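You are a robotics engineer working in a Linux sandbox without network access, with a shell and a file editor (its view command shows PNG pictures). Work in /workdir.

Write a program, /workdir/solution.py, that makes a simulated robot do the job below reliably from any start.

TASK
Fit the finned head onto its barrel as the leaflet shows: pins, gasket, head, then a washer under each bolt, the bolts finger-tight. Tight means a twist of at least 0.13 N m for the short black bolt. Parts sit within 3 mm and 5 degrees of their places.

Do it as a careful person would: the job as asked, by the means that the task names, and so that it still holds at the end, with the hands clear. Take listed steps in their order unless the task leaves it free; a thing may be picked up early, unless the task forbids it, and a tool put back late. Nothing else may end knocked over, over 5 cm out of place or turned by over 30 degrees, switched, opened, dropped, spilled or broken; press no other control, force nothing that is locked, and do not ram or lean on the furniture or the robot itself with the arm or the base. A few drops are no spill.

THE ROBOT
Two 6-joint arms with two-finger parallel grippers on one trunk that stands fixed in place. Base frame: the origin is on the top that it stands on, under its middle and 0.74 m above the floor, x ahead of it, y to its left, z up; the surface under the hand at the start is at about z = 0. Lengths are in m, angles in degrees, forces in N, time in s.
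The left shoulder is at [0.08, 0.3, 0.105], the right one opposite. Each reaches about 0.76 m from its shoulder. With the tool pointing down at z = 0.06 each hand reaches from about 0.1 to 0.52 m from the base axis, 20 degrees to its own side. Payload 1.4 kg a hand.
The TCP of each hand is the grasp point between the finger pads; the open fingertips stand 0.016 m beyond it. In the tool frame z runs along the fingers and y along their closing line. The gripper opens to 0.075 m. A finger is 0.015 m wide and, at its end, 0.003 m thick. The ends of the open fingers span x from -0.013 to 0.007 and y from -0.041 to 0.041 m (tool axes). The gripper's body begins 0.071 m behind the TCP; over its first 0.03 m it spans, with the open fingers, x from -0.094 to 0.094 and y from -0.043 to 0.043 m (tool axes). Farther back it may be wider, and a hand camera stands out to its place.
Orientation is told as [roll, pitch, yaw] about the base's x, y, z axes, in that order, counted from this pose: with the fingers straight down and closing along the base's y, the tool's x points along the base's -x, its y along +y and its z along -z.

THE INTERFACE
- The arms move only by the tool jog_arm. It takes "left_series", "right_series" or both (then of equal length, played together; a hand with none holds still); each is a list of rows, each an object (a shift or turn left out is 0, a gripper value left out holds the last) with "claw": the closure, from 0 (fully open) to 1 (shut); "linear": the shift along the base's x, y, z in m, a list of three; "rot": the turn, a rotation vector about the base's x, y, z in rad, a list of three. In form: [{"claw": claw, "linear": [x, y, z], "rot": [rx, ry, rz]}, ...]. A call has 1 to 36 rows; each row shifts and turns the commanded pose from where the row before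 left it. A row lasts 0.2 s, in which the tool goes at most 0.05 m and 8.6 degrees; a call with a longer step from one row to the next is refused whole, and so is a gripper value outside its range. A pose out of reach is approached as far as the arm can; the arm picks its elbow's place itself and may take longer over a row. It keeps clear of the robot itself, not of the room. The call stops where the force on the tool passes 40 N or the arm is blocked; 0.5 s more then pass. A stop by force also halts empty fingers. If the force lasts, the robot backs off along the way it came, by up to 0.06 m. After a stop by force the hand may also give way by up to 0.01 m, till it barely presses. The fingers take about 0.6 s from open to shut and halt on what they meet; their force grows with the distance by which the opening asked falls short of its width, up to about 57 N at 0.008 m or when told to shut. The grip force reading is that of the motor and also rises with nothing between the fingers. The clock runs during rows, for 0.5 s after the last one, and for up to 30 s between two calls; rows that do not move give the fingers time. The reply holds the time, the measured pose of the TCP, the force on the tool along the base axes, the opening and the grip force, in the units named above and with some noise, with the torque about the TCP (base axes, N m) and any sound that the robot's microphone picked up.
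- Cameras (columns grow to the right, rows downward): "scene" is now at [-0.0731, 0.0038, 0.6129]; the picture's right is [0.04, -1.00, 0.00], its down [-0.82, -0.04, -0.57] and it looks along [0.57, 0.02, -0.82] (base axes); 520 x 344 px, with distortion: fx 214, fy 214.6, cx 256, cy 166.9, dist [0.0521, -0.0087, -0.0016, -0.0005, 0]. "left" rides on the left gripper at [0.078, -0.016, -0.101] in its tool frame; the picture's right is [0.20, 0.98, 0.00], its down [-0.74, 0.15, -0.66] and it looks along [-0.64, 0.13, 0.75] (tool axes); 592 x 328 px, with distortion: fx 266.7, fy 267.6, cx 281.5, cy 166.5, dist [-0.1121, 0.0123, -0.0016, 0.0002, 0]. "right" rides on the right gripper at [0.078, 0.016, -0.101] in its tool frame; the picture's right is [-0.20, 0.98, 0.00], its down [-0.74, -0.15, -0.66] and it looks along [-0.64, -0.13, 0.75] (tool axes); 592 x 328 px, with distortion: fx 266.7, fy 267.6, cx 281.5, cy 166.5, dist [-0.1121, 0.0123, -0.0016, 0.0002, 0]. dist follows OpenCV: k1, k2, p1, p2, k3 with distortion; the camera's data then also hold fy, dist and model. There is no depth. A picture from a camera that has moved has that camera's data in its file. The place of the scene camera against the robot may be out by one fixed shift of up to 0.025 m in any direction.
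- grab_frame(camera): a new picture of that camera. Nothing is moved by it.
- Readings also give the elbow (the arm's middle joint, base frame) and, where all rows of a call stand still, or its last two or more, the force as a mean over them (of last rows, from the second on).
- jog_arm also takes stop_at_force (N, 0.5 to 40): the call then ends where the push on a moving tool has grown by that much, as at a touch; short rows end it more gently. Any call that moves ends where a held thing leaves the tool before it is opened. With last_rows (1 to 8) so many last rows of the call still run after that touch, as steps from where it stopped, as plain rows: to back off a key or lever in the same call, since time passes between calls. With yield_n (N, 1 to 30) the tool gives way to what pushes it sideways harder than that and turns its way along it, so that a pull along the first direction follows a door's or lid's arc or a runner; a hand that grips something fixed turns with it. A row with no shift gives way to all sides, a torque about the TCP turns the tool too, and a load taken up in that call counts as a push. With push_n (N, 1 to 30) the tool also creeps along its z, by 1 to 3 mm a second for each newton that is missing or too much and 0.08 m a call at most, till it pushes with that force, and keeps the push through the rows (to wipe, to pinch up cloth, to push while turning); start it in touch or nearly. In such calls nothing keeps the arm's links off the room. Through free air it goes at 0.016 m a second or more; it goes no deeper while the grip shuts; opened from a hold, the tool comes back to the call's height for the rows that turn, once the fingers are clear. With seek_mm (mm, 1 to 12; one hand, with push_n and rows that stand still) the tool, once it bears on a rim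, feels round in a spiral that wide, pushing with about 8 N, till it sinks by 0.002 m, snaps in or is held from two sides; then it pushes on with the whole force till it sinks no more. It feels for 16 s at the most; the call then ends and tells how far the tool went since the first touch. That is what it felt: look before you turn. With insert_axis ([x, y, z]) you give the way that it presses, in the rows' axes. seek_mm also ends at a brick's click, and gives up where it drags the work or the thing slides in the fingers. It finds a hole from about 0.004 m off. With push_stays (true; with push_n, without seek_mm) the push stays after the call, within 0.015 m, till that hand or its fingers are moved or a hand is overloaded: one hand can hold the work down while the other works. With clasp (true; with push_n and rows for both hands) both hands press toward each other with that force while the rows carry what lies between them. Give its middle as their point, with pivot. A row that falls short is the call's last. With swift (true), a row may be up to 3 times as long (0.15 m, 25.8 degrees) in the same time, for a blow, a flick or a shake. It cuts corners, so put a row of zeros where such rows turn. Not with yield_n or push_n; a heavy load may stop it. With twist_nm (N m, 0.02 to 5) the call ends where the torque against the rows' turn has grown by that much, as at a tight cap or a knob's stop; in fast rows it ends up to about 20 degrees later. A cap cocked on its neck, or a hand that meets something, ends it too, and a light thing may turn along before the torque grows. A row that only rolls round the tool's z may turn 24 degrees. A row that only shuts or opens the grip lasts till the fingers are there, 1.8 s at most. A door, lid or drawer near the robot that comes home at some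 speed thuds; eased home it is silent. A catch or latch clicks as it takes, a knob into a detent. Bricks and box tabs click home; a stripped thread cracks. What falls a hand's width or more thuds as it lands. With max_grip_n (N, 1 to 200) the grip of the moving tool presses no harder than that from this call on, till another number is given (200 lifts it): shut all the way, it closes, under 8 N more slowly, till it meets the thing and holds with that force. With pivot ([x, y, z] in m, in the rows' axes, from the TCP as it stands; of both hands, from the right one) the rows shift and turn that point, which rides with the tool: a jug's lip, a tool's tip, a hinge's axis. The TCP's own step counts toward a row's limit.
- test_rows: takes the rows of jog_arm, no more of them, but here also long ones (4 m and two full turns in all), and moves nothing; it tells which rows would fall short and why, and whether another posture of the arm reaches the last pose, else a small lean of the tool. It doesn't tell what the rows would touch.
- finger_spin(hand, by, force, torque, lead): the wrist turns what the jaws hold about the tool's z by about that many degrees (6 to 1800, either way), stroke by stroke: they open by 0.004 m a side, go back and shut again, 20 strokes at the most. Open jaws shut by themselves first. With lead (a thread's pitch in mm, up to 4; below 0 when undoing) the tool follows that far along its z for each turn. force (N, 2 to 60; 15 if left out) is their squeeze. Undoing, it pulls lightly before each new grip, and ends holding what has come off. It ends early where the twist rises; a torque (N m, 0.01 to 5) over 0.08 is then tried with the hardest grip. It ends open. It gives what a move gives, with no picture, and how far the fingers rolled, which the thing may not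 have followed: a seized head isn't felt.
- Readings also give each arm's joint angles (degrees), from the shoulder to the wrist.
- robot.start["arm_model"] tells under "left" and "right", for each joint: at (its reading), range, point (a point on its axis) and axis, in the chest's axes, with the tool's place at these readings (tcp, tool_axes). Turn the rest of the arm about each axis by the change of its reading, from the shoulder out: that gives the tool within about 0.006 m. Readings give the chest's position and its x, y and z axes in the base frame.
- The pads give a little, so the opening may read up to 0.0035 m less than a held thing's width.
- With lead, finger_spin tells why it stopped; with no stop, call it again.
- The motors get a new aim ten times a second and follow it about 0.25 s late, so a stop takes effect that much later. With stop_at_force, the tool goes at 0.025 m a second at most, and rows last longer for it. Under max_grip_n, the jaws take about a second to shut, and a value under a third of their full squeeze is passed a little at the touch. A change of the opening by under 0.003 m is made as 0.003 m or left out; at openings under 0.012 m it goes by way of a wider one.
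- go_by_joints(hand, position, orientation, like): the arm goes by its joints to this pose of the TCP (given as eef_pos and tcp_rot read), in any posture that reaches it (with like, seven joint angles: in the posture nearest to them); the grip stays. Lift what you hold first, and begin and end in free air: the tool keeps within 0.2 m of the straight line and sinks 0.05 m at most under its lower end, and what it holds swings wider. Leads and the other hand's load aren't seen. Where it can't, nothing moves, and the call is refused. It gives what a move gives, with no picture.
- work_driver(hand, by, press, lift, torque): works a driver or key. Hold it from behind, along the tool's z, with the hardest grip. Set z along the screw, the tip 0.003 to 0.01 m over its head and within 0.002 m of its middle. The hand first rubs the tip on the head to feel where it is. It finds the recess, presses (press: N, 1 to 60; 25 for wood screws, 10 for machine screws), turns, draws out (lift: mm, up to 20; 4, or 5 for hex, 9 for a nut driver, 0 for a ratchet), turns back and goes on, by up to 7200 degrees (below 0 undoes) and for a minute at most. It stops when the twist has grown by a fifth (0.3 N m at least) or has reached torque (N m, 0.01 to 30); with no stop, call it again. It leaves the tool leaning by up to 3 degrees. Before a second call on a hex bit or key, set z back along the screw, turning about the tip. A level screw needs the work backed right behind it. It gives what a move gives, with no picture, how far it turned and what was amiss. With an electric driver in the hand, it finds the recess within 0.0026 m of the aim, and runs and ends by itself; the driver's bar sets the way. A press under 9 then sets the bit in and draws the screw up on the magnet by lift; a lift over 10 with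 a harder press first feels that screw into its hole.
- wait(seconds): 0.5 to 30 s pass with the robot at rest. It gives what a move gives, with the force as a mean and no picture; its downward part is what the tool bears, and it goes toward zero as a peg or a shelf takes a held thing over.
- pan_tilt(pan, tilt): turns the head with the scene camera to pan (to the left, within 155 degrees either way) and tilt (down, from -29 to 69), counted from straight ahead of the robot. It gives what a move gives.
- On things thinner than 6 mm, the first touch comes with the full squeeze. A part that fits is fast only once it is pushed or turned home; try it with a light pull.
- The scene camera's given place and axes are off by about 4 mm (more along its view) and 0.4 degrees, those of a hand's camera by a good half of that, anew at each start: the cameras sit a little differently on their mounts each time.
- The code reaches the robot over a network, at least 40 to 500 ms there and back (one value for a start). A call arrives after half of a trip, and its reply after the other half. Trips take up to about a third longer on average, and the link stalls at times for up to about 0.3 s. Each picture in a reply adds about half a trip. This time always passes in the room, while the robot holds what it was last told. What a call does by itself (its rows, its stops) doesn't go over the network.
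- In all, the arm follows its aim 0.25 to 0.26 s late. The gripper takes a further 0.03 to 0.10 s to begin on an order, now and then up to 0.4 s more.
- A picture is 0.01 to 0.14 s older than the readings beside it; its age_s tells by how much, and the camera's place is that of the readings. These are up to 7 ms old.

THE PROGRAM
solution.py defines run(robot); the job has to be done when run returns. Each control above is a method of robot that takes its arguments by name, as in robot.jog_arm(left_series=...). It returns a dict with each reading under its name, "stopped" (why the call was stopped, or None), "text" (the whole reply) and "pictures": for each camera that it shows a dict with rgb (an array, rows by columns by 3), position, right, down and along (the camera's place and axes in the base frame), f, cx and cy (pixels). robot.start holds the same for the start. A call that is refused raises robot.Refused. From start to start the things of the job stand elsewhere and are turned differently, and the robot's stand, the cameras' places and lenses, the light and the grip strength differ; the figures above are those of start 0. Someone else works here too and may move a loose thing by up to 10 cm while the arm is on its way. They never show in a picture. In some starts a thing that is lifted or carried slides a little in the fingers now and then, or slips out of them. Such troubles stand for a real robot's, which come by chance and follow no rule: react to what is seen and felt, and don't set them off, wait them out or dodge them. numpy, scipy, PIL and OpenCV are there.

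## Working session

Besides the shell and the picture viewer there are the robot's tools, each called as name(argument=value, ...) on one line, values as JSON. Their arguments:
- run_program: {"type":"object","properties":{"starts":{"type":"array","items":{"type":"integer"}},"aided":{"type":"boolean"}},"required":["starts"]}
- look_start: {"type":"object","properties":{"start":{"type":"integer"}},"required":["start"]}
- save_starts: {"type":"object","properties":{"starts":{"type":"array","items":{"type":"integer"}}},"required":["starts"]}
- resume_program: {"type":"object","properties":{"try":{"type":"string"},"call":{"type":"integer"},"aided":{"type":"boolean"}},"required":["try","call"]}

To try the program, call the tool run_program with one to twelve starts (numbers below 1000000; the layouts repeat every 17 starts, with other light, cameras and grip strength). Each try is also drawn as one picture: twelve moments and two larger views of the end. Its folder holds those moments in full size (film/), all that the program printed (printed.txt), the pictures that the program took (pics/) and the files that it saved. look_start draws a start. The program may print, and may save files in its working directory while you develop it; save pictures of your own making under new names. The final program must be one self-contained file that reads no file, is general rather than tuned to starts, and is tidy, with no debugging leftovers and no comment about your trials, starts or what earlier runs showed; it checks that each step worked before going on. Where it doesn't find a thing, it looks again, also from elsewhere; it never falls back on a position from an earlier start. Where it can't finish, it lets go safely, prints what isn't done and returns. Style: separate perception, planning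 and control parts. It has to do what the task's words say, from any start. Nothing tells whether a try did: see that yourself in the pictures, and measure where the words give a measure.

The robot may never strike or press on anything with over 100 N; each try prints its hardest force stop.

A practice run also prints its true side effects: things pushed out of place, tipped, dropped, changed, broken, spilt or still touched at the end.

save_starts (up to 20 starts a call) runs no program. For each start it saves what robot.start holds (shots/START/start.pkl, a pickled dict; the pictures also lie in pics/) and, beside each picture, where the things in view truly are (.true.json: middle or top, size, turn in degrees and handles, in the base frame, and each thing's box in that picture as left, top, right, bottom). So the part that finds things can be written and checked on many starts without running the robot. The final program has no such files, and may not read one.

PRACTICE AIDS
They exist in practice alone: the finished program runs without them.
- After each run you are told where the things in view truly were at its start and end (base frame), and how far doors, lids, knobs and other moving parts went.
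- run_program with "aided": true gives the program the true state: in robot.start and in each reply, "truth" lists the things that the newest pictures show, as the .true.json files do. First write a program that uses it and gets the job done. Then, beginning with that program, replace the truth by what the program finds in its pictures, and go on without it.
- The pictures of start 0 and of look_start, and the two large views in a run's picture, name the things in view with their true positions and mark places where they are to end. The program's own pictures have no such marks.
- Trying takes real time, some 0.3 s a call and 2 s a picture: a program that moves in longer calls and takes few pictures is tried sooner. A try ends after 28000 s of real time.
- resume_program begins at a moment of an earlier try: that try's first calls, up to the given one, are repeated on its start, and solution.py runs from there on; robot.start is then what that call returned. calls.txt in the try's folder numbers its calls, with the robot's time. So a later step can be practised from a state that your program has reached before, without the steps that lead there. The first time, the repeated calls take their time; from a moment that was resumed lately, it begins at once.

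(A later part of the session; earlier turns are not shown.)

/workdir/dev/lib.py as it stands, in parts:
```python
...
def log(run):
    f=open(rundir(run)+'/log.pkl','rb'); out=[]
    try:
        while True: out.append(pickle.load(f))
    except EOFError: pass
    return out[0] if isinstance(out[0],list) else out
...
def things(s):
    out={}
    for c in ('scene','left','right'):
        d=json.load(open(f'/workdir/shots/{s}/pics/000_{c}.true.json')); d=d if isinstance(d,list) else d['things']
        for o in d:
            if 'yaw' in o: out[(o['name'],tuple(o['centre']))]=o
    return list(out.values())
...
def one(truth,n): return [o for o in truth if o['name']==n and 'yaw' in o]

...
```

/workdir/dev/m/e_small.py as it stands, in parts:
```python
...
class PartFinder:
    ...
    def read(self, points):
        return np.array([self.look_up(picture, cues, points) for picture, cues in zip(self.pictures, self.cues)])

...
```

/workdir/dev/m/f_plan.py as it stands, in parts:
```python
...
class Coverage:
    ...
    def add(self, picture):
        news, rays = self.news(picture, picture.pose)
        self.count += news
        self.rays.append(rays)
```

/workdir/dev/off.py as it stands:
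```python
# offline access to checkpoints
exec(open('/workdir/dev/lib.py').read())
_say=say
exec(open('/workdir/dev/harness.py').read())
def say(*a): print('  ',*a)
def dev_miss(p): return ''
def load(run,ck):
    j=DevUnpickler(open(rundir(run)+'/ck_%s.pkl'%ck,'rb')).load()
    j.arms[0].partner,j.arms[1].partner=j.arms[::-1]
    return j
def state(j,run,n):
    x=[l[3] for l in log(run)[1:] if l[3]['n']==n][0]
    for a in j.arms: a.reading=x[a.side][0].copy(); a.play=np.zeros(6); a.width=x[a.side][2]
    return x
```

```bash
cd /workdir/dev; sed -n 129,280p ../runs/045_start57/out.txt | grep -v "^   at \[" | cut -c1-170 | awk 'NR<=135'
```

```text
[271 554s c35] ===== 8 bolt 0
[271 554s c36] PLAN bolt right cost 0.4  at [ 433.33 -163.57   36.72] tilt 25 -> 25
[273 558s c36]    confirm 0.71 [ 0.29  0.24 -0.3 ] {vs true [-0.2 -0.5 -0.6] tilt 0}
[275 561s c36]    confirm 0.84 [ 0.5   0.19 -0.23] {vs true [ 0.2 -0.4 -0.8] tilt 0}
[279 569s c36]    at grip [-0.24 -0.04  0.48 -0.3  -0.36 -0.63] F [1.2 0.9 0.3]
[280 571s c36]    gripped 0.0179
[283 581s c38]    view merit 3.03 sight [ 0.15 -0.25 -0.17]
[286 586s c38]    measure bolt score 0.83 shown 0.68 [-0.16  0.18  0.73 -0.1  -0.2  -0.01] {vs true [-0.7 -1.   0.2] tilt 0}
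[296 600s c38]    measure bolt score 0.83 shown 0.73 [ 0.03  0.15  0.56 -0.13 -0.16 -0.01] {vs true [-0.4 -1.2  0.9] tilt 1}
[296 600s c38]    miss [-0.72 -0.01 -0.43 -0.54  0.59  0.65] {vs true [-0.4 -1.2  0.9] tilt 1}
[297 604s c38]    lowered to 37.3 F [-1.6 -1.8  8.1] [1.21 0.77] 0.0179
[298 621s c38]    sought to 37.4 [0.78 0.28] 0.0178
[299 638s c38]    sought to 37.9 [1.53 0.23] 0.0178
trying again, because the bolt doesn't go in
[320 687s c43]    candidate bolt 0.89 [ 422.43 -363.75   16.23] L {vs true [ 0.6 -0.8  0.2] tilt 83}
[320 687s c43]    candidate bolt 0.79 [ 433.44 -213.64   36.8 ]  {vs true [-0.4 -0.7 -0.2] tilt 0}
[328 708s c46]    candidate bolt 0.85 [ 433.21 -213.54   37.09]  {vs true [-0.6 -0.6  0.1] tilt 0}
[328 708s c46]    candidate bolt 0.76 [ 409.49 -297.36   16.23] L {vs true [-0.3 -0.4  0.2] tilt 83}
[336 733s c50]    candidate bolt 0.97 [ 434.17 -213.76   36.29]  {vs true [ 0.4 -0.8 -0.7] tilt 0}
[336 733s c50]    candidate bolt 0.91 [ 421.92 -363.96   16.37] L {vs true [ 0.1 -1.   0.4] tilt 83}
[336 733s c50]    candidate bolt 0.65 [ 409.53 -297.14   15.84] L {vs true [-0.3 -0.2 -0.1] tilt 83}
[344 754s c51]    register 3 116 score 0.61 [ 0.39 -0.94 -0.56  0.15 -0.03 -0.09]
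[344 754s c54]    candidate bolt 0.95 [ 433.71 -214.05   36.55]  {vs true [-0.1 -1.1 -0.4] tilt 0}
[344 754s c54]    candidate bolt 0.90 [ 409.31 -297.35   16.24] L {vs true [-0.5 -0.4  0.3] tilt 83}
[344 754s c54]    candidate bolt 0.74 [ 421.76 -365.73   15.2 ] L {vs true [-0.1 -2.8 -0.8] tilt 83}
[344 754s c54]    candidate bolt 0.70 [ 277.77 -165.1    16.44] L {vs true [-19.1  14.9 -20.5] tilt 0}
[346 766s c55]    view merit 2.99 sight [ 0.05  0.12 -0.11]
[348 770s c56]    view merit 4.69 sight [ 0.18  0.01 -0.13]
[348 770s c56]    inspect washer score 0.88 shown 1.00 [-1.06 -1.25 -0.05 -0.03  0.11 -0.  ] {vs true [-1.1 -1.3 -0.1] tilt 0}
[348 770s c56] PLAN bolt right cost 0.8  at [ 433.32 -213.66   36.89] tilt 35 -> 35
[350 775s c56]    register 3 77 score 0.60 [ 0.23 -0.04  0.69  0.    0.1  -0.  ]
[350 775s c57]    confirm 0.76 [ 0.65 -0.09 -0.16] {vs true [ 0.1 -0.7 -0.3] tilt 0}
[352 778s c57]    register 3 111 score 0.65 [-0.26 -0.01 -0.16 -0.06  0.14 -0.1 ]
[352 778s c57]    confirm 0.90 [ 0.58 -0.04 -0.54] {vs true [ 0.7 -0.7 -0.8] tilt 0}
[358 789s c57]    at grip [-0.79 -0.07  0.06 -0.12 -0.02 -0.11] F [-0.6 -0.1 -0.1]
[359 790s c57]    gripped 0.0158
[362 801s c58]    view merit 3.03 sight [ 0.15 -0.25 -0.17]
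[365 806s c59]    measure bolt score 0.89 shown 0.77 [-0.89  0.55  1.37  0.26  1.23 -0.01] {vs true [-0.3 -0.4  0.4] tilt 2}
[370 812s c59]    measure bolt score 0.86 shown 0.85 [-0.44  0.5   0.93  0.28  1.02 -0.01] {vs true [-1.2 -1.   0.8] tilt 0}
[370 812s c59]    miss [-0.36 -0.77  0.75 -0.03 -0.2  -1.19] {vs true [-1.2 -1.   0.8] tilt 0}
[375 818s c59]    measure bolt score 0.86 shown 0.82 [-0.65  0.52  1.16  0.27  1.14 -0.01] {vs true [-0.6 -0.5  1.1] tilt 0}
[375 818s c59]    miss [ 0.02 -0.22 -0.58  0.13 -0.16 -1.49] {vs true [-0.6 -0.5  1.1] tilt 0}
[376 822s c59]    lowered to 21.9 F [-1.2  0.3  0. ] [0.35 0.38] 0.0158
[382 830s c59]    inspect bolt score 0.67 shown 1.00 [-0.43 -0.38 -0.27  0.27 -0.2  -0.  ] {vs true [-0.5 -0.5  0.2] tilt 0}
[383 832s c59] CHECKPOINT s9 call 383
[383 832s c59] ===== 9 bolt 1
[383 832s c60] PLAN bolt right cost 0.8  at [ 277.77 -165.1    16.44] tilt -38 -> 44
[386 844s c60]    confirm 0.16 [-0.43 -0.37 -0.02] {vs true [-19.1  14.9 -20.7] tilt 0}
trying again, because a bolt isn't where it was
[396 870s c66]    candidate bolt 0.89 [ 422.09 -363.89   16.39] L {vs true [ 0.3 -0.9  0.4] tilt 83}
[396 870s c66]    candidate bolt 0.67 [ 403.2  -298.03   15.74] L {vs true [-6.6 -1.1 -0.2] tilt 83}
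[404 893s c70]    candidate bolt 0.80 [ 422.9  -364.12   16.03] L {vs true [ 1.1 -1.2  0. ] tilt 83}
[404 893s c70]    candidate bolt 0.67 [ 404.28 -296.58   15.43] L {vs true [-5.5  0.4 -0.6] tilt 83}
[412 914s c75]    candidate bolt 1.06 [ 421.71 -363.78   16.83] L {vs true [-0.1 -0.8  0.8] tilt 83}
[412 914s c75]    candidate bolt 0.77 [ 409.4  -297.25   16.53] L {vs true [-0.4 -0.3  0.5] tilt 83}
[421 947s c79]    candidate bolt 0.63 [257.2  202.99   8.1 ] L {vs true [-125.6  218.9 -109.9] tilt 0}
[421 947s c81] PLAN bolt right cost 2.6 detour at [ 421.45 -363.81   16.83] tilt -8 -> -7
[423 957s c82]    confirm 0.70 [ 0.6  -0.32 -0.49] {vs true [ 0.2 -1.4  0.4] tilt 83}
[425 960s c82]    confirm 0.77 [ 0.39 -0.11 -0.76] {vs true [ 0.6 -1.5 -0.4] tilt 83}
[429 967s c82]    at grip [-0.48 -0.06 -0.87  0.27  0.35 -0.85] F [-0.5  1.3 -1. ]
[430 969s c82]    gripped 0.0194
   [stop] 431 jog_arm stopped in row 7 (right hand): the held thing left the tool; the commanded pose is now the measured one
trying again, because the arm was stopped in a straight move
[446 1006s c83]    register 3 88 score 0.66 [-0.02 -0.27  0.69  0.06 -0.28 -0.09]
[446 1006s c85]    candidate bolt 1.00 [ 421.82 -358.89   16.64] L {vs true [-0.  -0.9  0.7] tilt 83}
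[446 1006s c85]    candidate bolt 0.90 [ 409.41 -297.4    16.32] L {vs true [-0.4 -0.4  0.3] tilt 83}
[449 1019s c86]    view merit 2.88 sight [ 0.1  -0.11 -0.13]
[451 1024s c87]    view merit 4.74 sight [-0.04 -0.15 -0.11]
[451 1024s c87]    inspect washer score 0.87 shown 1.00 [ 0.21  0.23 -0.02  0.01  0.05 -0.  ] {vs true [-0.8 -0.8 -0. ] tilt 0}
[451 1024s c91] PLAN bolt right cost 3.3 detour at [ 421.82 -358.89   16.64] tilt 12 -> 13
[453 1031s c91]    confirm 0.73 [ 0.47  0.01 -0.59] {vs true [ 0.5 -0.8  0.1] tilt 83}
[455 1034s c91]    confirm 0.80 [ 0.38 -0.04 -0.37] {vs true [ 0.8 -0.8 -0.4] tilt 83}
[460 1043s c91]    at grip [ 0.47 -0.5   0.26  0.19  0.18 -0.36] F [-0.1 -0.5  0.2]
[461 1045s c91]    gripped 0.0082
[472 1069s c92] PLAN bolt right cost 1.1  at [ 306.67 -184.24   16.15] tilt -38 -> 44
[475 1079s c92]    confirm 0.37 [-0.98 -2.59  0.09] {vs true [ 7.2  0.7 -9.1] tilt 106}
[479 1087s c92] PLAN bolt right cost 1.1  at [ 306.28 -191.13   16.98] tilt -37 -> 44
[481 1090s c93]    confirm 0.54 [ 1.81  0.86 -0.16] {vs true [ 7.7 -5.3 -8. ] tilt 106}
[483 1092s c93]    confirm 0.61 [0.36 0.1  0.25] {vs true [ 8.  -5.3 -7.8] tilt 106}
[487 1100s c93]    at grip [ 0.01  0.66 -0.59 -0.   -0.13  0.07] F [ 0.8  0.  -1.8]
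[488 1102s c93]    gripped 0.0196
   [stop] 489 jog_arm stopped in row 6 (right hand): the held thing left the tool; the commanded pose is now the measured one
trying again, because the arm was stopped in a straight move
[505 1143s c97]    candidate bolt 0.76 [ 311.06 -174.63   15.95] L {vs true [-0.8 -0.7 -0. ] tilt 83}
[505 1143s c97]    candidate bolt 0.68 [ 405.36 -296.4    14.89] L {vs true [-4.5  0.6 -1.1] tilt 83}
[505 1143s c97]    candidate bolt 0.60 [ 435.79 -163.9    36.48]  {vs true [124.   10.1  20.5] tilt 83}
[508 1157s c98]    view merit 2.87 sight [ 0.1  -0.11 -0.13]
[510 1162s c99]    view merit 4.75 sight [-0.04 -0.15 -0.11]
[510 1162s c99]    inspect washer score 0.84 shown 1.00 [ 0.13  0.18 -0.06  0.03  0.03 -0.  ] {vs true [-0.9 -0.8 -0.1] tilt 0}
[510 1162s c105] PLAN bolt right cost 3.2 detour at [ 311.06 -174.63   15.95] tilt 7 -> 8
[512 1173s c105]    confirm 0.70 [ 0.49  0.95 -0.06] {vs true [-0.3  0.4 -0.5] tilt 83}
[514 1176s c105]    confirm 0.72 [ 0.2   0.06 -0.09] {vs true [-0.2  0.5 -0.5] tilt 83}
[518 1183s c105]    at grip [ 0.45 -0.37  0.86  0.13  0.2  -0.36] F [-0.7  0.   0.5]
[519 1185s c105]    gripped 0.0158
[527 1204s c106] PLAN bolt right cost 1.2  at [ 191.57 -121.07    8.22] tilt -30 -> 52
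[529 1208s c106]    confirm 0.92 [ 0.77  0.88 -0.1 ] {vs true [-0.4 -0.5 -0.7] tilt 83}
[531 1211s c106]    confirm 1.04 [-0.09 -0.03 -0.3 ] {vs true [-0.4 -0.6 -1.4] tilt 83}
[535 1219s c106]    at grip [0.66 0.23 0.69 0.02 0.03 0.48] F [-0.6  0.2  0.5]
[536 1221s c106]    gripped 0.0158
[539 1231s c107]    view merit 3.06 sight [ 0.23 -0.15 -0.17]
[543 1243s c108]    measure bolt score 0.77 shown 0.87 [-2.    0.51  0.17  0.2  -0.07 -0.01] {vs true [ 1.3 -1.2  0.8] tilt 1}
[547 1248s c108]    measure bolt score 0.73 shown 0.87 [-1.95  0.48  0.07  0.22  0.27 -0.  ] {vs true [ 1.2 -1.6  1.2] tilt 1}
[547 1248s c108]    miss [ 0.07  0.23  1.29  1.02 -0.5  -0.65] {vs true [ 1.2 -1.6  1.2] tilt 1}
[548 1251s c108]    lowered to 19.7 F [-1.1 -1.9 -0.5] [ 0.7  -0.21] 0.0158
[554 1260s c109]    inspect bolt score 0.63 shown 1.00 [ 0.23  0.06  0.23 -0.02 -0.16  0.  ] {vs true [0.1 0.1 0.7] tilt 0}
[555 1262s c109] CHECKPOINT s10 call 555
[555 1262s c109] ===== 10 bolt 2
[555 1262s c112] PLAN bolt left cost 3.7 detour at [257.2  202.99   8.1 ] tilt 8 -> 8
[558 1275s c112]    confirm 0.23 [-0.69 -1.14  0.23] {vs true [-124.5  142.  -109.6] tilt 0}
trying again, because a bolt isn't where it was
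[599 1387s c129]    candidate bolt 0.91 [ 303.88 -190.3    16.64] L {vs true [ 0.1 -0.3  0.7] tilt 83}
[599 1387s c129]    candidate bolt 0.62 [ 436.35 -164.06   37.08]  {vs true [132.5  25.9  21.1] tilt 83}
[599 1387s c130] PLAN bolt right cost 0.8  at [ 303.88 -190.3    16.64] tilt -38 -> 44
[602 1404s c130]    confirm 0.88 [-0.02 -0.26 -0.14] {vs true [-0.2 -0.8 -0. ] tilt 83}
[604 1407s c130]    confirm 0.99 [ 0.06 -0.    0.15] {vs true [-0.1 -0.7  0. ] tilt 83}
[608 1414s c130]    at grip [-0.17 -0.45  0.23 -0.24 -0.39 -0.79] F [ 0.1 -0.8 -0.9]
[609 1416s c130]    gripped 0.0181
[612 1426s c131]    view merit 3.18 sight [ 0.14 -0.24 -0.2 ]
[615 1436s c132]    measure bolt score 0.82 shown 0.79 [-1.1   0.11  0.1  -0.33 -0.08 -0.01] {vs true [-0.7 -0.7  0.2] tilt 1}
[620 1442s c132]    measure bolt score 0.78 shown 0.77 [-1.28  0.18  0.13 -0.16  0.05 -0.01] {vs true [-1.1 -0.1  1. ] tilt 0}
[620 1442s c132]    miss [ 0.46 -0.61 -0.55  0.42 -0.41  1.22] {vs true [-1.1 -0.1  1. ] tilt 0}
[623 1444s c132]    measure bolt score 0.79 shown 0.77 [-1.12  0.15  0.08 -0.17  0.06 -0.01] {vs true [-0.5 -0.5  0.3] tilt 1}
[623 1444s c132]    miss [-0.32 -0.02 -0.81  0.75 -0.09  0.63] {vs true [-0.5 -0.5  0.3] tilt 1}
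[624 1448s c132]    lowered to 31.9 F [-3.7 -3.8  2.5] [0.5  0.45] 0.0181
   [stop] 625 jog_arm stopped in row 4 (right hand): it sank and bears again, or is held from two sides; the commanded pose is now the measured one
[625 1453s c132]    sought to 0.7 [-0.41 -1.57] 0.0181
[631 1459s c132]    inspect bolt score 0.59 shown 1.00 [-0.45 -0.45 -0.29  0.02 -0.16  0.  ] {vs true [-0.5 -0.5  0.2] tilt 0}
[632 1462s c132] CHECKPOINT s11 call 632
[632 1462s c132] ===== 11 bolt 3
trying again, because no grip reaches the bolt
[642 1490s c136]    candidate bolt 0.67 [ 409.22 -297.66   16.58] L {vs true [-0.6 -0.7  0.6] tilt 83}
trying again, because no grip reaches the bolt
[666 1552s c147]    candidate bolt 0.75 [ 409.49 -297.36   16.45] L {vs true [-0.3 -0.4  0.5] tilt 83}
trying again, because no grip reaches the bolt
[698 1643s c158]    register 3 95 score 0.63 [-0.78 -1.88 -1.37 -0.01  0.02 -0.3 ]
```

```bash
cd /workdir/dev; cat > t1.py <<'F'
exec(open('off.py').read())
import re
seen=set()
for d in sorted(glob.glob('/workdir/runs/0[234]*_start*')):
    s=int(d.split('start')[1])
    if s in seen or s<17: continue
    try:
        f=open(d+'/log.pkl','rb'); r=pickle.load(f); T=r[2]['truth']
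        if r[2]['time_s']>1: continue
        b=one(T,'finned cylinder barrel')[0]; b0=one(things(s%17),'finned cylinder barrel')[0]
    except Exception as e: continue
    seen.add(s); print(s,s%17,(np.array(b['centre'])-b0['centre'])*1e3,b['yaw']-b0['yaw'],end=' | ')
F
python3 t1.py
```

```text
17 0 [0. 0. 0.] 0.0 | 18 1 [0. 0. 0.] 0.0 | 19 2 [0. 0. 0.] 0.0 | 20 3 [0. 0. 0.] 0.0 | 21 4 [0. 0. 0.] 0.0 | 22 5 [0. 0. 0.] 0.0 | 24 7 [0. 0. 0.] 0.0 | 26 9 [0. 0. 0.] 0.0 | 27 10 [0. 0. 0.] 0.0 | 28 11 [0. 0. 0.] 0.0 | 32 15 [0. 0. 0.] 0.0 | 33 16 [0. 0. 0.] 0.0 | 25 8 [0. 0. 0.] 0.0 | 29 12 [0. 0. 0.] 0.0 | 30 13 [0. 0. 0.] 0.0 | 35 1 [0. 0. 0.] 0.0 | 36 2 [0. 0. 0.] 0.0 | 37 3 [0. 0. 0.] 0.0 | 38 4 [0. 0. 0.] 0.0 | 39 5 [0. 0. 0.] 0.0 | 40 6 [0. 0. 0.] 0.0 | 41 7 [0. 0. 0.] 0.0 | 42 8 [0. 0. 0.] 0.0 | 43 9 [0. 0. 0.] 0.0 | 44 10 [0. 0. 0.] 0.0 | 46 12 [0. 0. 0.] 0.0 | 47 13 [0. 0. 0.] 0.0 | 45 11 [0. 0. 0.] 0.0 | 48 14 [0. 0. 0.] 0.0 | 49 15 [0. 0. 0.] 0.0 | 50 16 [0. 0. 0.] 0.0 | 51 0 [0. 0. 0.] 0.0 | 52 1 [0. 0. 0.] 0.0 | 55 4 [0. 0. 0.] 0.0 | 57 6 [0. 0. 0.] 0.0 | 58 7 [0. 0. 0.] 0.0 | 60 9 [0. 0. 0.] 0.0 | 61 10 [0. 0. 0.] 0.0 | 
```

```bash
cd /workdir/dev; grep -n "=====" ../runs/045_start61/out.txt | tr '\n' ' ' | cut -c1-700; echo; awk '/===== 4 /{p=1} p' ../runs/045_start61/out.txt | grep -v "^   at \[\|register\|view merit" | cut -c1-150 | head -90
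```

```text
16:[56 140s c15] ===== 0 pin 0 31:[85 189s c18] ===== 1 pin 1 44:[109 228s c21] ===== 2 gasket 0 62:[141 281s c23] ===== 3 head 0 77:[167 326s c26] ===== 4 washer 0 127:[258 537s c38] ===== 5 washer 1 140:[282 586s c42] ===== 6 washer 2 151:[306 636s c46] ===== 7 washer 3 164:[327 675s c47] ===== 8 bolt 0 178:[354 724s c50] ===== 9 bolt 1 202:[409 848s c64] ===== 10 bolt 2 262:[550 1223s c105] ===== 11 bolt 3 

[167 326s c26] ===== 4 washer 0
[167 326s c27] PLAN washer right cost 1.1  at [ 316.8  -293.58   17.5 ] tilt 16 -> 16
[169 333s c28]    confirm 0.92 [ 0.8   0.03 -0.09] {vs true [-1.4 -1.4 -0.7] tilt 0}
[171 335s c28]    confirm 1.09 [-0.13  0.04  0.37] {vs true [-1.5 -1.3 -0.3] tilt 0}
[174 341s c28]    at grip [-0.34 -0.06 -0.78  0.08  0.37 -0.11] F [0.4 0.  0.5]
[175 344s c28]    gripped 0.022
[178 352s c28]    measure washer score 0.86 shown 0.68 [ 0.23 -0.02  0.34 -0.23 -0.05 -0.  ] {vs true [-0.8 -1.3  0.5] tilt 2}
[190 371s c28]    measure washer score 0.90 shown 0.68 [ 0.19 -0.03  0.32 -0.16 -0.23  0.  ] {vs true [-1.5 -0.8  0.9] tilt 0}
[190 371s c28]    miss [-0.38  1.03 -0.42  0.05 -0.66 -0.03] {vs true [-1.5 -0.8  0.9] tilt 0}
[201 387s c28]    measure washer score 0.88 shown 0.68 [ 0.21 -0.03  0.32 -0.18 -0.2   0.  ] {vs true [-0.7 -1.3  1.2] tilt 0}
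[201 387s c28]    miss [-0.18 -0.43 -0.74 -0.19 -0.78 -2.55] {vs true [-0.7 -1.3  1.2] tilt 0}
[205 393s c28]    inspect washer score 0.85 shown 1.00 [-1.07  2.51 -0.    0.01 -0.   -0.  ] {vs true [-0.1 -0.5 -0. ] tilt 0}
[210 413s c30]    inspect washer score 0.86 shown 1.00 [-1.33  2.64  0.02 -0.04  0.08 -0.  ] {vs true [-0.3 -0.4  0. ] tilt 0}
trying again, because the washer isn't on its seat
[210 413s c31] PLAN washer left cost 2.8  at [335.37  33.23 126.11] tilt 16 -> 16
[212 419s c31]    confirm 0.91 [ 0.69 -0.09 -0.36] {vs true [ 0.3 -0.5 -0.3] tilt 0}
[214 422s c31]    confirm 1.08 [ 0.23 -0.36 -0.65] {vs true [ 0.6 -0.8 -1. ] tilt 0}
[216 426s c31]    at grip [-0.27 -0.65 -0.2   0.14 -0.08 -0.1 ] F [ 0.7 -1.6  0.6]
[217 428s c31]    gripped 0.026
trying again, because the fingers didn't close on the washer as planned
[223 447s c33]    inspect washer score 0.93 shown 1.00 [-1.48  2.78  0.03  0.05  0.2  -0.  ] {vs true [-0.5 -0.2  0. ] tilt 0}
[223 447s c33] PLAN washer left cost 3.4  at [335.23  33.37 126.12] tilt 24 -> 24
[225 452s c33]    confirm 0.94 [ 0.64 -0.21 -0.36] {vs true [ 0.2 -0.4 -0.3] tilt 0}
[227 454s c34]    confirm 1.05 [ 0.94 -0.68 -1.56] {vs true [ 1.1 -1.1 -1.9] tilt 0}
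[231 462s c34]    at grip [-0.05  0.09  0.24  0.28 -0.11  0.31] F [-0.6  0.8 -0.1]
[232 464s c34]    gripped 0.0267
trying again, because the fingers didn't close on the washer as planned
[238 483s c35]    inspect washer score 0.91 shown 1.00 [-1.12  2.6  -0.01 -0.04  0.1  -0.  ] {vs true [-0.1 -1.4 -0. ] tilt 0}
[238 483s c36] PLAN washer right cost 3.5  at [335.58  33.19 126.08] tilt 24 -> 24
[241 494s c36]    confirm 0.91 [-0.1   0.12 -0.22] {vs true [-0.2 -1.3 -0.2] tilt 0}
[243 497s c36]    confirm 1.11 [ 0.2  -0.04 -0.15] {vs true [-0.  -1.3 -0.4] tilt 0}
[249 507s c36]    at grip [ 0.01  0.51 -1.78 -0.41  0.2   0.06] F [ 0.3 -0.6  2.4]
[250 509s c36]    gripped 0.0264
trying again, because the fingers didn't close on the washer as planned
[257 535s c38]    inspect washer score 0.90 shown 1.00 [-0.29  1.68  0.04  0.05  0.1   0.  ] {vs true [-0.3 -1.3  0. ] tilt 0}
[258 537s c38] CHECKPOINT s5 call 258
[258 537s c38] ===== 5 washer 1
[258 537s c41] PLAN washer right cost 1.5  at [ 315.43 -243.3    17.63] tilt 24 -> 24
[260 544s c42]    confirm 0.94 [ 0.63  0.19 -0.02] {vs true [-0.9 -0.9 -0.5] tilt 0}
[262 546s c42]    confirm 1.12 [-0.09 -0.1   0.18] {vs true [-1.  -1.  -0.3] tilt 0}
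[264 551s c42]    at grip [-0.36 -0.3  -0.26  0.27  0.49  0.04] F [0.  1.3 0.5]
[265 553s c42]    gripped 0.0217
[269 566s c42]    measure washer score 0.78 shown 0.67 [ 0.26  0.03  0.1  -0.36 -0.31 -0.  ] {vs true [ 0.7 -1.1  0.6] tilt 2}
[277 578s c42]    measure washer score 0.88 shown 0.66 [ 0.02 -0.06  0.23 -0.43 -0.32  0.  ] {vs true [ 0.  -1.3  0.7] tilt 1}
[277 578s c42]    miss [-0.29  0.03 -0.16 -0.95  0.5   1.37] {vs true [ 0.  -1.3  0.7] tilt 1}
[281 584s c42]    inspect washer score 0.92 shown 1.00 [ 0.2   1.75 -0.01 -0.07  0.05 -0.  ] {vs true [ 0.2 -1.2 -0. ] tilt 0}
[282 586s c42] CHECKPOINT s6 call 282
[282 586s c42] ===== 6 washer 2
[282 586s c45] PLAN washer right cost 1.9  at [ 256.61 -295.     17.72] tilt 24 -> 24
[284 594s c45]    confirm 0.94 [0.32 0.31 0.19] {vs true [-2.  -0.5 -0.2] tilt 0}
[286 597s c45]    confirm 1.12 [ 0.12 -0.04 -0.15] {vs true [-1.9 -0.5 -0.3] tilt 0}
[290 604s c45]    at grip [ 0.07 -0.44  0.91  0.31 -0.01 -1.05] F [ 0.5 -0.6 -0.7]
[291 607s c45]    gripped 0.0217
[294 617s c45]    measure washer score 0.80 shown 0.67 [0.45 0.   0.89 0.15 0.88 0.  ] {vs true [ 0.5 -0.7  0.7] tilt 1}
[301 627s c45]    measure washer score 0.88 shown 0.67 [ 0.35 -0.05  0.99  0.03  0.94  0.  ] {vs true [-0.6 -1.   0.1] tilt 0}
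[301 627s c45]    miss [ 0.35  0.2  -0.57  0.04  0.4   0.65] {vs true [-0.6 -1.   0.1] tilt 0}
[305 634s c46]    inspect washer score 0.87 shown 1.00 [ 1.72 -0.63  0.01  0.04 -0.01  0.  ] {vs true [-0.3 -0.6  0. ] tilt 0}
[306 636s c46] CHECKPOINT s7 call 306
[306 636s c46] ===== 7 washer 3
[306 636s c46] PLAN washer right cost 1.3  at [ 255.26 -244.76   17.91] tilt 16 -> 16
[308 641s c47]    confirm 0.93 [ 0.42  0.12 -0.09] {vs true [-2.3 -0.5 -0.3] tilt 0}
[310 644s c47]    confirm 1.10 [-0.05 -0.    0.15] {vs true [-2.3 -0.5 -0.1] tilt 0}
[311 647s c47]    at grip [-0.54 -0.17  0.56  0.22 -0.32  0.07] F [-1.2 -0.4 -0.5]
[312 649s c47]    gripped 0.022
[315 657s c47]    measure washer score 0.82 shown 0.68 [ 0.16 -0.02  0.58 -0.33 -0.06 -0.  ] {vs true [ 0.1 -0.2 -0.3] tilt 3}
[320 664s c47]    measure washer score 0.88 shown 0.68 [ 0.24 -0.03  0.49 -0.46 -0.06 -0.  ] {vs true [-0.4 -1.   0.2] tilt 2}
[320 664s c47]    miss [ 0.76 -0.12 -0.71 -0.41  0.35 -0.79] {vs true [-0.4 -1.   0.2] tilt 2}
[322 666s c47]    measure washer score 0.90 shown 0.68 [ 0.27 -0.    0.49 -0.4  -0.1  -0.  ] {vs true [-1.  -0.3  0.4] tilt 2}
[322 666s c47]    miss [ 0.37  0.14  0.1  -0.2   0.48 -1.38] {vs true [-1.  -0.3  0.4] tilt 2}
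[326 673s c47]    inspect washer score 0.83 shown 1.00 [ 1.57  0.93  0.    0.05 -0.08 -0.  ] {vs true [-0.4 -0.1  0. ] tilt 0}
[327 675s c47] CHECKPOINT s8 call 327
[327 675s c47] ===== 8 bolt 0
[327 675s c48] PLAN bolt right cost 0.6  at [ 383.84 -160.47   36.29] tilt 25 -> 25
[329 679s c48]    confirm 0.68 [-0.17 -0.02 -0.02] {vs true [-1.4 -1.3 -0.8] tilt 0}
[331 682s c48]    confirm 0.74 [0.18 0.01 0.14] {vs true [-1.3 -1.3 -0.7] tilt 0}
[335 690s c48]    at grip [-0.84 -0.44  0.51  0.51  0.22  0.13] F [ 0.4 -0.4 -0.6]
[336 692s c48]    gripped 0.018
[342 705s c50]    measure bolt score 0.73 shown 0.72 [ 0.5  -1.09  1.02 -1.08 -0.85  0.  ] {vs true [-0.6 -1.3  0.3] tilt 2}
[346 710s c50]    measure bolt score 0.78 shown 0.73 [ 0.96 -1.12  0.45 -1.07 -0.74  0.  ] {vs true [-0.1 -1.5  0.1] tilt 1}
[346 710s c50]    miss [-0.24 -0.11  1.37  0.56  0.32 -0.49] {vs true [-0.1 -1.5  0.1] tilt 1}
[347 714s c50]    lowered to 26.0 F [ 0.2 -0.7  1. ] [ 0.51 -0.07] 0.018
[353 722s c50]    inspect bolt score 0.70 shown 1.00 [ 0.27 -0.6  -0.92  0.47 -0.02  0.  ] {vs true [ 0.3 -0.8 -0.4] tilt 0}
[354 724s c50] CHECKPOINT s9 call 354
[354 724s c50] ===== 9 bolt 1
[354 724s c60] PLAN bolt right cost 2.2 detour at [ 323.67 -141.7    16.45] tilt 8 -> 8
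[356 738s c61]    confirm 0.77 [ 0.69  1.   -0.24] {vs true [-0.4  0.4 -0.4] tilt 83}
[358 742s c61]    confirm 0.79 [ 0.25  0.32 -0.36] {vs true [-0.1  0.7 -0.8] tilt 83}
[363 751s c61]    at grip [ 0.55  0.08  2.4   0.27 -0.59  0.1 ] F [-1.  -0.2  0.2]
[364 752s c61]    gripped 0.0158
[372 774s c62] PLAN bolt right cost 0.6  at [ 214.49 -413.41    8.22] tilt -30 -> 52
```

```bash
cd /workdir/dev; awk '/===== 10 /{p=1} p' ../runs/045_start61/out.txt | grep -v "register\|view merit" | cut -c1-210 | head -100
```

```text
[409 848s c64] ===== 10 bolt 2
[409 848s c70] PLAN bolt right cost 2.4 detour at [ 272.12 -348.12    8.22] tilt -8 -> -7
[411 861s c71]    confirm 0.88 [ 0.65  0.39 -0.4 ] {vs true [-2.2 -0.7 -0.2] tilt 83}
[413 864s c71]    confirm 0.92 [ 0.22  0.07 -0.07] {vs true [-1.9 -0.5 -0.1] tilt 83}
[416 870s c71]    at grip [ 0.36  0.07 -0.18 -0.14  0.2   0.24] F [ 0.2  0.2 -0.1]
[417 872s c71]    gripped 0.0084
[426 894s c71] PLAN bolt right cost 0.7  at [ 242.42 -107.53   16.1 ] tilt -38 -> 44
[431 911s c74]    confirm 0.90 [ 0.15 -0.87 -0.17] {vs true [-0.5  0.8 -0.5] tilt 83}
[433 914s c74]    confirm 1.03 [ 0.02  0.1  -0.06] {vs true [-0.4  0.9 -0.8] tilt 83}
[436 920s c74]    at grip [ 0.47  0.84 -0.18  0.22  0.08 -0.72] F [-0.3 -0.9  0.2]
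[437 922s c74]    gripped 0.0158
[444 942s c76]    measure bolt score 0.71 shown 0.86 [-3.15  0.44  0.18  0.29  0.76 -0.  ] {vs true [-0.5 -2.   0.9] tilt 1}
[449 949s c76]    measure bolt score 0.74 shown 0.85 [-3.22  0.39  0.26  0.2   0.61 -0.01] {vs true [-1.1 -2.1  1.2] tilt 1}
[449 949s c76]    miss [ 0.25 -0.01  0.28  0.54  0.04 -0.03] {vs true [-1.1 -2.1  1.2] tilt 1}
[450 952s c76]    lowered to 37.3 F [-1.  -2.4  2.2] [4.3  9.64] 0.0158
[451 970s c76]    sought to 37.5 [ 4.08 11.81] 0.0158
   [stop] 452 jog_arm stopped in row 4 (right hand): it sank and bears again, or is held from two sides; the commanded pose is now the measured one
[452 977s c76]    sought to 15.3 [ 6.81 13.74] 0.0158
[459 986s c76]    inspect bolt score 0.32 shown 0.66 [ 0.14 -0.16  0.21  0.09 -0.09 -0.  ] {vs true [-67.9  -0.2   0.7] tilt 0}
[465 1005s c78]    inspect bolt score 0.34 shown 1.00 [-0.28 -0.03  2.03  0.09  0.02 -0.  ] {vs true [-68.3  -0.1   2.5] tilt 0}
trying again, because the bolt isn't on its seat
   at [('persist', 2583), ('fit_part', 2505)]
[469 1022s c82]    inspect bolt score 0.32 shown 1.00 [-0.1   0.09  0.    0.08  0.02 -0.  ] {vs true [-68.1   0.1   0.5] tilt 0}
[478 1052s c87]    candidate bolt 0.60 [273.22 169.83  16.41] L {vs true [1.3 0.  0.3] tilt 64}
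[486 1078s c91]    candidate bolt 0.72 [273.49 169.5   16.11] L {vs true [ 1.5 -0.3  0. ] tilt 64}
[490 1092s c93]    inspect washer score 0.85 shown 1.00 [ 3.3   0.03  0.01 -0.08  0.01 -0.  ] {vs true [1.3 0.1 0. ] tilt 0}
[490 1092s c94] PLAN washer left cost 2.8  at [272.52 107.08 126.09] tilt 16 -> 16
[492 1096s c94]    confirm 0.93 [-0.09 -0.    0.19] {vs true [1.2 0.1 0.2] tilt 0}
[494 1099s c94]    confirm 1.09 [ 0.08  0.11 -0.06] {vs true [1.3 0.2 0.1] tilt 0}
[496 1103s c94]    at grip [ 0.62 -0.77  0.31  0.25  0.02 -0.3 ] F [-0.3  0.4 -0.8]
[497 1105s c94]    gripped 0.026
trying again, because the fingers didn't close on the washer as planned
   at [('persist', 2583), ('fit_part', 2502), ('fetch', 2286), ('take', 2239)]
[503 1119s c96]    inspect washer score 0.91 shown 1.00 [ 1.14 -1.95  0.06 -0.03  0.03  0.  ] {vs true [0.2 0.1 0.1] tilt 0}
[503 1119s c101] PLAN bolt right cost 2.9 detour at [ 379.95 -320.96   12.75] tilt -7 -> 8
[505 1128s c101]    confirm 0.81 [ 0.23 -0.87 -0.18] {vs true [-1.6 -1.5 -0.2] tilt 97}
[507 1131s c102]    confirm 0.95 [ 0.26 -0.21 -0.4 ] {vs true [-1.3 -1.7 -0.6] tilt 97}
[511 1139s c102]    at grip [ 0.25 -0.23  0.73  0.48  0.1  -0.08] F [-0.7  0.4 -0.4]
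[512 1140s c102]    gripped 0.0177
[523 1170s c102] PLAN bolt right cost 1.0  at [ 242.3  -108.19   16.1 ] tilt -30 -> 52
[525 1175s c103]    confirm 0.89 [0.1  1.14 0.03] {vs true [-0.4  0.3 -0.5] tilt 83}
[527 1178s c103]    confirm 1.01 [ 0.01  0.05 -0.02] {vs true [-0.4  0.4 -0.7] tilt 83}
[530 1184s c103]    at grip [-0.03  0.13 -0.18  0.26  0.32 -0.2 ] F [ 0.  -0.9  0.7]
[531 1186s c103]    gripped 0.0177
[538 1205s c105]    measure bolt score 0.78 shown 0.85 [-0.83  0.29  0.3   0.26 -0.22 -0.  ] {vs true [ 0.7 -0.8  0.3] tilt 0}
[542 1209s c105]    measure bolt score 0.82 shown 0.85 [-0.49  0.28  0.38  0.23 -0.46 -0.  ] {vs true [ 0.2 -0.1  0.3] tilt 0}
[542 1209s c105]    miss [ 0.66 -0.13  0.15  0.37 -0.08  0.07] {vs true [ 0.2 -0.1  0.3] tilt 0}
[543 1213s c105]    lowered to 21.9 F [-0.7 -1.   0.2] [-0.41  0.38] 0.0174
[549 1221s c105]    inspect bolt score 0.58 shown 1.00 [ 0.36  0.15 -0.17 -0.23  0.27  0.  ] {vs true [0.5 0.3 0.3] tilt 0}
[550 1223s c105] CHECKPOINT s11 call 550
[550 1223s c105] ===== 11 bolt 3
[550 1223s c107] PLAN bolt left cost 3.1 detour at [273.49 169.5   16.11] tilt -37 -> -19
[553 1239s c108]    confirm 0.70 [-0.04  0.17 -0.72] {vs true [ 1.2 -0.  -0.4] tilt 64}
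[555 1242s c108]    confirm 0.77 [-0.09  0.11 -1.26] {vs true [ 1.2  0.1 -1.6] tilt 64}
[558 1248s c108]    at grip [ 0.22  0.24  0.46  0.53 -0.14 -0.42] F [-0.6  0.3 -0.3]
[559 1250s c108]    gripped 0.0195
[569 1277s c109] PLAN bolt left cost 1.0  at [181.62 203.73   8.22] tilt -38 -> 44
trying again, because no free way for the arm
   at [('persist', 2583), ('fit_part', 2502), ('fetch', 2284), ('approach', 2207), ('go', 1859), ('route', 1332)]
[570 1281s c110] PLAN bolt left cost 1.0  at [181.62 203.73   8.22] tilt -38 -> 44
trying again, because no free way for the arm
   at [('persist', 2583), ('fit_part', 2502), ('fetch', 2284), ('approach', 2207), ('go', 1859), ('route', 1332)]
[570 1281s c110] PLAN bolt left cost 1.0  at [181.62 203.73   8.22] tilt -38 -> 44
trying again, because no free way for the arm
   at [('persist', 2583), ('fit_part', 2502), ('fetch', 2284), ('approach', 2207), ('go', 1859), ('route', 1332)]
[570 1281s c111] PLAN bolt left cost 1.0  at [181.62 203.73   8.22] tilt -38 -> 44
trying again, because no free way for the arm
   at [('persist', 2583), ('fit_part', 2502), ('fetch', 2284), ('approach', 2207), ('go', 1859), ('route', 1332)]
Traceback (most recent call last):
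  File "solution.py", line 2583, in persist
    return step(*arguments)
  File "solution.py", line 2502, in fit_part
    plan = self.fetch(name, self.aim_for(name, hole), tried)
  File "solution.py", line 2284, in fetch
    if self.approach(part, plan):
       ~~~~~~~~~~~~~^^^^^^^^^^^^
  File "solution.py", line 2207, in approach
    self.go(arm, arm.kin.solve(shift(0, 0, HOVER) @ plan.start @ grip.pose, 0.5), width=max(grip.opening, 0.045))
    ~~~~~~~^^^^^^^^^^^^^^^^^^^^^^^^^^^^^^^^^^^^^^^^^^^^^^^^^^^^^^^^^^^^^^^^^^^^^^^^^^^^^^^^^^^^^^^^^^^^^^^^^^^^^^
  File "solution.py", line 1859, in go
    way = self.room(arm, width).route(arm.q, q)
  File "solution.py", line 1332, in route
    raise NoRoom("no free way for the arm")
<run_path>.NoRoom: no free way for the arm

During handling of the above exception, another exception occurred:

Traceback (most recent call last):
  File "solution.py", line 2678, in dev_run
    try: body(job)
         ~~~~^^^^^
  File "solution.py", line 2717, in body
    j.look_at_hands(); j.persist(j.survey); checkpoint(j, 's0'); dev_steps(j)
                                                                 ~~~~~~~~~^^^
  File "solution.py", line 2709, in dev_steps
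    else: j.persist(j.fit_part, n, k, tries=10)
          ~~~~~~~~~^^^^^^^^^^^^^^^^^^^^^^^^^^^^
  File "solution.py", line 2586, in persist
    dev_retry(True)  # DEV
    ~~~~~~~~~^^^^^^
```

```bash
cd /workdir/dev; awk '/===== 8 /{p=1} /===== 12/{p=0} p' ../runs/045_start37/out.txt | grep -v "register\|view merit\|^   at \[\|  miss \|candidate bolt 0.6" | cut -c1-140 | head -100
```

```text
[291 626s c45] ===== 8 bolt 0
[291 626s c46] PLAN bolt right cost 1.7  at [301.91 -96.27  16.64] tilt 37 -> -45
[293 631s c46]    confirm 0.78 [ 0.6  -0.3   0.22] {vs true [0.2 0.6 0.6] tilt 83}
[295 634s c47]    confirm 0.81 [-0.06  0.18 -0.  ] {vs true [0.2 0.7 0.5] tilt 83}
[299 641s c47]    at grip [-0.12  0.99 -0.69 -0.36 -0.08  0.3 ] F [0.4 0.8 0. ]
[300 643s c47]    gripped 0.0179
[305 666s c51]    slipped? support 0.29 -> 0.39 [-11.56   0.19  -7.74   0.02  12.03  -0.01]
[305 666s c51]    measure bolt score 0.58 shown 0.40 [ 0.64  0.42 -0.16  0.03 -0.65 -0.  ] {vs true [-0.4  0.2  3.1] tilt 2}
[309 672s c52]    slipped? support 0.27 -> 0.33 [ 3.36  0.74 -3.11  0.18 -3.92 -0.  ]
[309 672s c52]    measure bolt score 0.54 shown 0.40 [ 0.78  0.67 -0.25  0.01 -0.61 -0.01] {vs true [0.4 0.6 4.2] tilt 1}
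[310 676s c52]    lowered to 22.1 F [-1.7 -1.6 -0.8] [-0.55  0.39] 0.0177
[315 684s c52]    inspect bolt score 0.56 shown 0.88 [-0.27  0.27  0.3  -0.03 -0.18 -0.  ] {vs true [-0.3  1.1  0.8] tilt 0}
[316 685s c52] CHECKPOINT s9 call 316
[316 685s c52] ===== 9 bolt 1
[316 685s c52] PLAN bolt right cost 1.6  at [ 341.45 -261.71   16.33] tilt -21 -> 60
[318 691s c52]    confirm 0.81 [-0.13 -0.59 -0.01] {vs true [-0.4 -0.2 -0.3] tilt 83}
[320 694s c53]    confirm 0.92 [-0.07 -0.05  0.03] {vs true [-0.4 -0.2 -0.4] tilt 83}
[322 698s c53]    at grip [ 0.39 -0.53 -0.36  0.16 -0.36  0.11] F [-0.3  0.6 -0.1]
[323 700s c53]    gripped 0.0179
   [stop] 327 jog_arm stopped in row 5 (right hand): the held thing left the tool; the commanded pose is now the measured one
trying again, because the arm was stopped on its way
[341 737s c58]    candidate bolt 1.07 [ 282.47 -309.27    8.87] L {vs true [-0.2  0.1  0.7] tilt 83}
[341 737s c58]    candidate bolt 0.87 [ 303.03 -189.67   20.8 ] L {vs true [-0.6 -0.3  0.6] tilt 96}
[346 757s c59]    inspect washer score 0.88 shown 1.00 [-0.54  0.99  0.05  0.22  0.05 -0.  ] {vs true [-0.4 -0.2  0. ] tilt 0}
[346 757s c77] PLAN bolt left cost 3.0 detour at [ 303.86 -189.8    20.58] tilt 26 -> 13
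[348 780s c77]    confirm 0.61 [-0.27 -0.77 -0.36] {vs true [-0.7 -0.8 -0.1] tilt 96}
[350 782s c77]    confirm 0.69 [-0.3  -0.77 -0.56] {vs true [-1.1 -1.6 -0.8] tilt 96}
[354 790s c77]    at grip [ 0.36  0.15  0.14  0.05  0.46 -0.02] F [ 1.4 -0.6 -0.5]
[355 792s c77]    gripped 0.0083
[364 814s c78] PLAN bolt right cost 1.0  at [ 202.97 -124.67   16.13] tilt -30 -> 52
[367 828s c78]    confirm 0.91 [-1.23  1.4   0.21] {vs true [-0.2 -0.4 -0.4] tilt 83}
[369 831s c78]    confirm 1.05 [0.04 0.07 0.12] {vs true [-0.2 -0.3 -0.4] tilt 83}
[374 841s c78]    at grip [-1.85 -2.64 34.45  2.91 -0.77 -1.84] F [-1.4 -5.5  5.1]
[375 843s c78]    gripped 0.0
trying again, because the fingers didn't close on the bolt as planned
[387 876s c82]    candidate bolt 0.95 [ 202.45 -123.01   16.84] L {vs true [-0.2 -0.6  0.7] tilt 83}
[387 876s c82]    candidate bolt 0.98 [362.87 -38.57  16.49] L {vs true [ 0.2 -0.2  0.3] tilt 83}
[387 876s c82]    candidate bolt 0.89 [ 282.6  -309.36    8.45] L {vs true [-0.   0.   0.3] tilt 83}
[392 899s c83]    inspect washer score 0.87 shown 1.00 [-0.47  1.06  0.05  0.2   0.07 -0.  ] {vs true [-0.3 -0.1  0.1] tilt 0}
[392 899s c84] PLAN bolt right cost 1.6  at [ 202.45 -123.01   16.84] tilt -30 -> 52
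[395 911s c84]    confirm 0.89 [-0.16 -0.03 -0.07] {vs true [-0.3 -0.5 -0. ] tilt 83}
[397 914s c84]    confirm 1.05 [0.05 0.1  0.11] {vs true [-0.2 -0.4 -0.1] tilt 83}
[406 930s c84]    at grip [-7.25 14.39  4.24  1.26 -0.28 -0.06] F [-3.1  0.1  1.3]
[407 932s c84]    gripped 0.0
trying again, because the fingers didn't close on the bolt as planned
[420 961s c88]    candidate bolt 0.81 [ 202.26 -123.38   16.33] L {vs true [-0.4 -1.   0.2] tilt 83}
[420 961s c88]    candidate bolt 0.75 [ 282.4  -309.93    8.27] L {vs true [-0.2 -0.5  0.1] tilt 83}
[420 961s c88]    candidate bolt 0.71 [362.45 -38.55  16.79] L {vs true [-0.2 -0.2  0.6] tilt 83}
[425 987s c89]    inspect washer score 0.84 shown 1.00 [0.01 1.88 0.06 0.22 0.05 0.  ] {vs true [-0.8 -0.3  0.1] tilt 0}
[425 987s c90] PLAN bolt left cost 1.6  at [ 202.26 -123.38   16.33] tilt 38 -> -45
[427 993s c90]    confirm 0.82 [0.05 1.11 0.21] {vs true [-0.3  0.1  0.7] tilt 83}
[429 996s c90]    confirm 0.92 [ 0.37 -0.52 -0.28] {vs true [ 0.2 -0.4  0.3] tilt 83}
[435 1007s c91]    at grip [-0.08 -0.    0.94 -0.22  0.2  -0.15] F [-0.1 -0.1 -0.1]
[436 1009s c91]    gripped 0.0161
[443 1036s c94]    measure bolt score 0.60 shown 0.29 [ 0.6  -0.71 -0.38 -0.41 -0.21  0.02] {vs true [-0.4 -0.9  2.5] tilt 2}
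[449 1043s c94]    measure bolt score 0.68 shown 0.53 [ 0.22 -0.66  0.14 -0.28  0.34  0.03] {vs true [-0.8 -0.2  3. ] tilt 1}
[450 1048s c94]    lowered to 22.3 F [-2.2 -0.3 -0.8] [ 0.37 -1.31] 0.0159
[456 1056s c94]    inspect bolt score 0.67 shown 0.88 [-0.9  -1.47  0.73  0.58 -0.36 -0.  ] {vs true [-0.9 -1.9  1.2] tilt 0}
[457 1058s c94] CHECKPOINT s10 call 457
[457 1058s c94] ===== 10 bolt 2
[457 1058s c99] PLAN bolt right cost 2.4 detour at [ 282.47 -309.27    8.87] tilt -8 -> -7
[459 1069s c99]    confirm 0.89 [ 0.   -0.1  -0.44] {vs true [-0.2 -0.1 -0.1] tilt 83}
[461 1072s c99]    confirm 0.96 [ 0.25  0.11 -0.6 ] {vs true [ 0.1  0.1 -0.7] tilt 83}
[463 1077s c99]    at grip [ 0.38  0.6   0.59  0.08 -0.12  0.32] F [-0.8  0.4  0.6]
[464 1079s c99]    gripped 0.0083
   [stop] 468 jog_arm stopped in row 8 (right hand): the held thing left the tool; the commanded pose is now the measured one
trying again, because the arm was stopped in a straight move
[484 1123s c103]    candidate bolt 1.04 [ 254.66 -102.67   16.74] L {vs true [ 0.  -0.3  0.6] tilt 83}
[484 1123s c103]    candidate bolt 0.95 [362.54 -38.04  16.33] L {vs true [-0.1  0.4  0.2] tilt 83}
[489 1144s c104]    inspect washer score 0.93 shown 1.00 [-1.6  -1.83  0.06  0.08  0.1  -0.  ] {vs true [-0.7 -0.6  0.1] tilt 0}
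[489 1144s c104] PLAN bolt right cost 1.3  at [ 254.66 -102.67   16.74] tilt -22 -> 60
[492 1156s c105]    confirm 0.87 [-0.17 -0.02 -0.07] {vs true [-0.  -0.2  0.2] tilt 83}
[494 1159s c105]    confirm 0.96 [-0.05  0.16 -0.09] {vs true [-0.1  0.   0.2] tilt 83}
[500 1170s c105]    at grip [ 1.92  4.93  4.75  0.68  0.09 -3.51] F [ 0.6 -0.4  0.9]
[501 1172s c105]    gripped 0.0179
[508 1191s c106]    measure bolt score 0.75 shown 0.78 [-2.29 -0.37  0.62 -0.67  0.73  0.03] {vs true [-0.5 -1.4  1.4] tilt 3}
[514 1199s c106]    measure bolt score 0.78 shown 0.86 [-1.69 -0.4   0.66 -0.65  0.69  0.03] {vs true [ 0.1 -1.   0.5] tilt 0}
[515 1202s c106]    lowered to 36.8 F [-2.  -4.3  3.1] [4.92 9.89] 0.0179
   [stop] 516 jog_arm stopped in row 4 (right hand): it sank and bears again, or is held from two sides; the commanded pose is now the measu
[516 1220s c106]    sought to 14.7 [10.3  16.46] 0.0179
[523 1229s c107]    inspect bolt score 0.30 shown 0.65 [-0.58 -0.55 -0.28  0.03 -0.13  0.  ] {vs true [18.3 64.6  0.2] tilt 0}
[529 1246s c108]    inspect bolt score 0.26 shown 1.00 [ 0.02  0.69  0.45 -0.35 -0.1  -0.  ] {vs true [18.9 66.1  1. ] tilt 0}
trying again, because the bolt isn't on its seat
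[533 1258s c110]    inspect bolt score 0.26 shown 1.00 [-0.33  0.31  0.19 -0.22 -0.23 -0.  ] {vs true [18.5 65.6  0.7] tilt 0}
[541 1280s c115]    candidate bolt 0.96 [333.3  311.06  16.24] L {vs true [0.7 0.5 0.1] tilt 83}
[541 1280s c115]    candidate bolt 0.84 [362.95 -38.82  15.63] L {vs true [ 0.3 -0.4 -0.5] tilt 83}
[545 1291s c117]    inspect washer score 0.89 shown 1.00 [-3.58 -3.95  0.   -0.01  0.   -0.  ] {vs true [0.3 0.3 0. ] tilt 0}
[545 1291s c118] PLAN washer left cost 3.1  at [258.86 133.05 126.18] tilt 16 -> 16
[547 1295s c118]    confirm 0.89 [ 0.16  0.12 -0.02] {vs true [ 0.5  0.4 -0. ] tilt 0}
[549 1298s c118]    confirm 1.05 [ 0.01 -0.04 -0.08] {vs true [ 0.5  0.3 -0.1] tilt 0}
[554 1307s c118]    at grip [ 0.    0.56  0.43 -0.18  0.13  0.07] F [-0.4  0.4  0.7]
[555 1309s c118]    gripped 0.0216
[558 1314s c118]    measure washer score 0.76 shown 0.70 [ 0.36  0.15  0.21  0.09  0.48 -0.01] {vs true [1.1 0.2 0.2] tilt 1}
[560 1317s c118]    measure washer score 0.78 shown 0.70 [ 0.17  0.18  0.32  0.06  0.42 -0.01] {vs true [1.1 0.8 0.6] tilt 1}
[564 1323s c118]    inspect washer score 0.79 shown 1.00 [ 1.21  0.62 -0.01  0.01  0.03  0.  ] {vs true [ 1.1  0.8 -0. ] tilt 0}
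[564 1323s c119] PLAN bolt left cost 1.4  at [333.3  311.06  16.24] tilt -30 -> 52
[566 1329s c119]    confirm 0.87 [ 0.59 -0.05  0.07] {vs true [ 1.3  0.3 -0.8] tilt 83}
[568 1332s c119]    confirm 1.01 [-0.01  0.14  0.1 ] {vs true [ 1.4  0.4 -1.2] tilt 83}
[574 1342s c119]    at grip [ 1.64  0.05  1.2   0.06 -0.17  1.69] F [-1.3 -0.3  1.6]
[575 1344s c119]    gripped 0.0159
```

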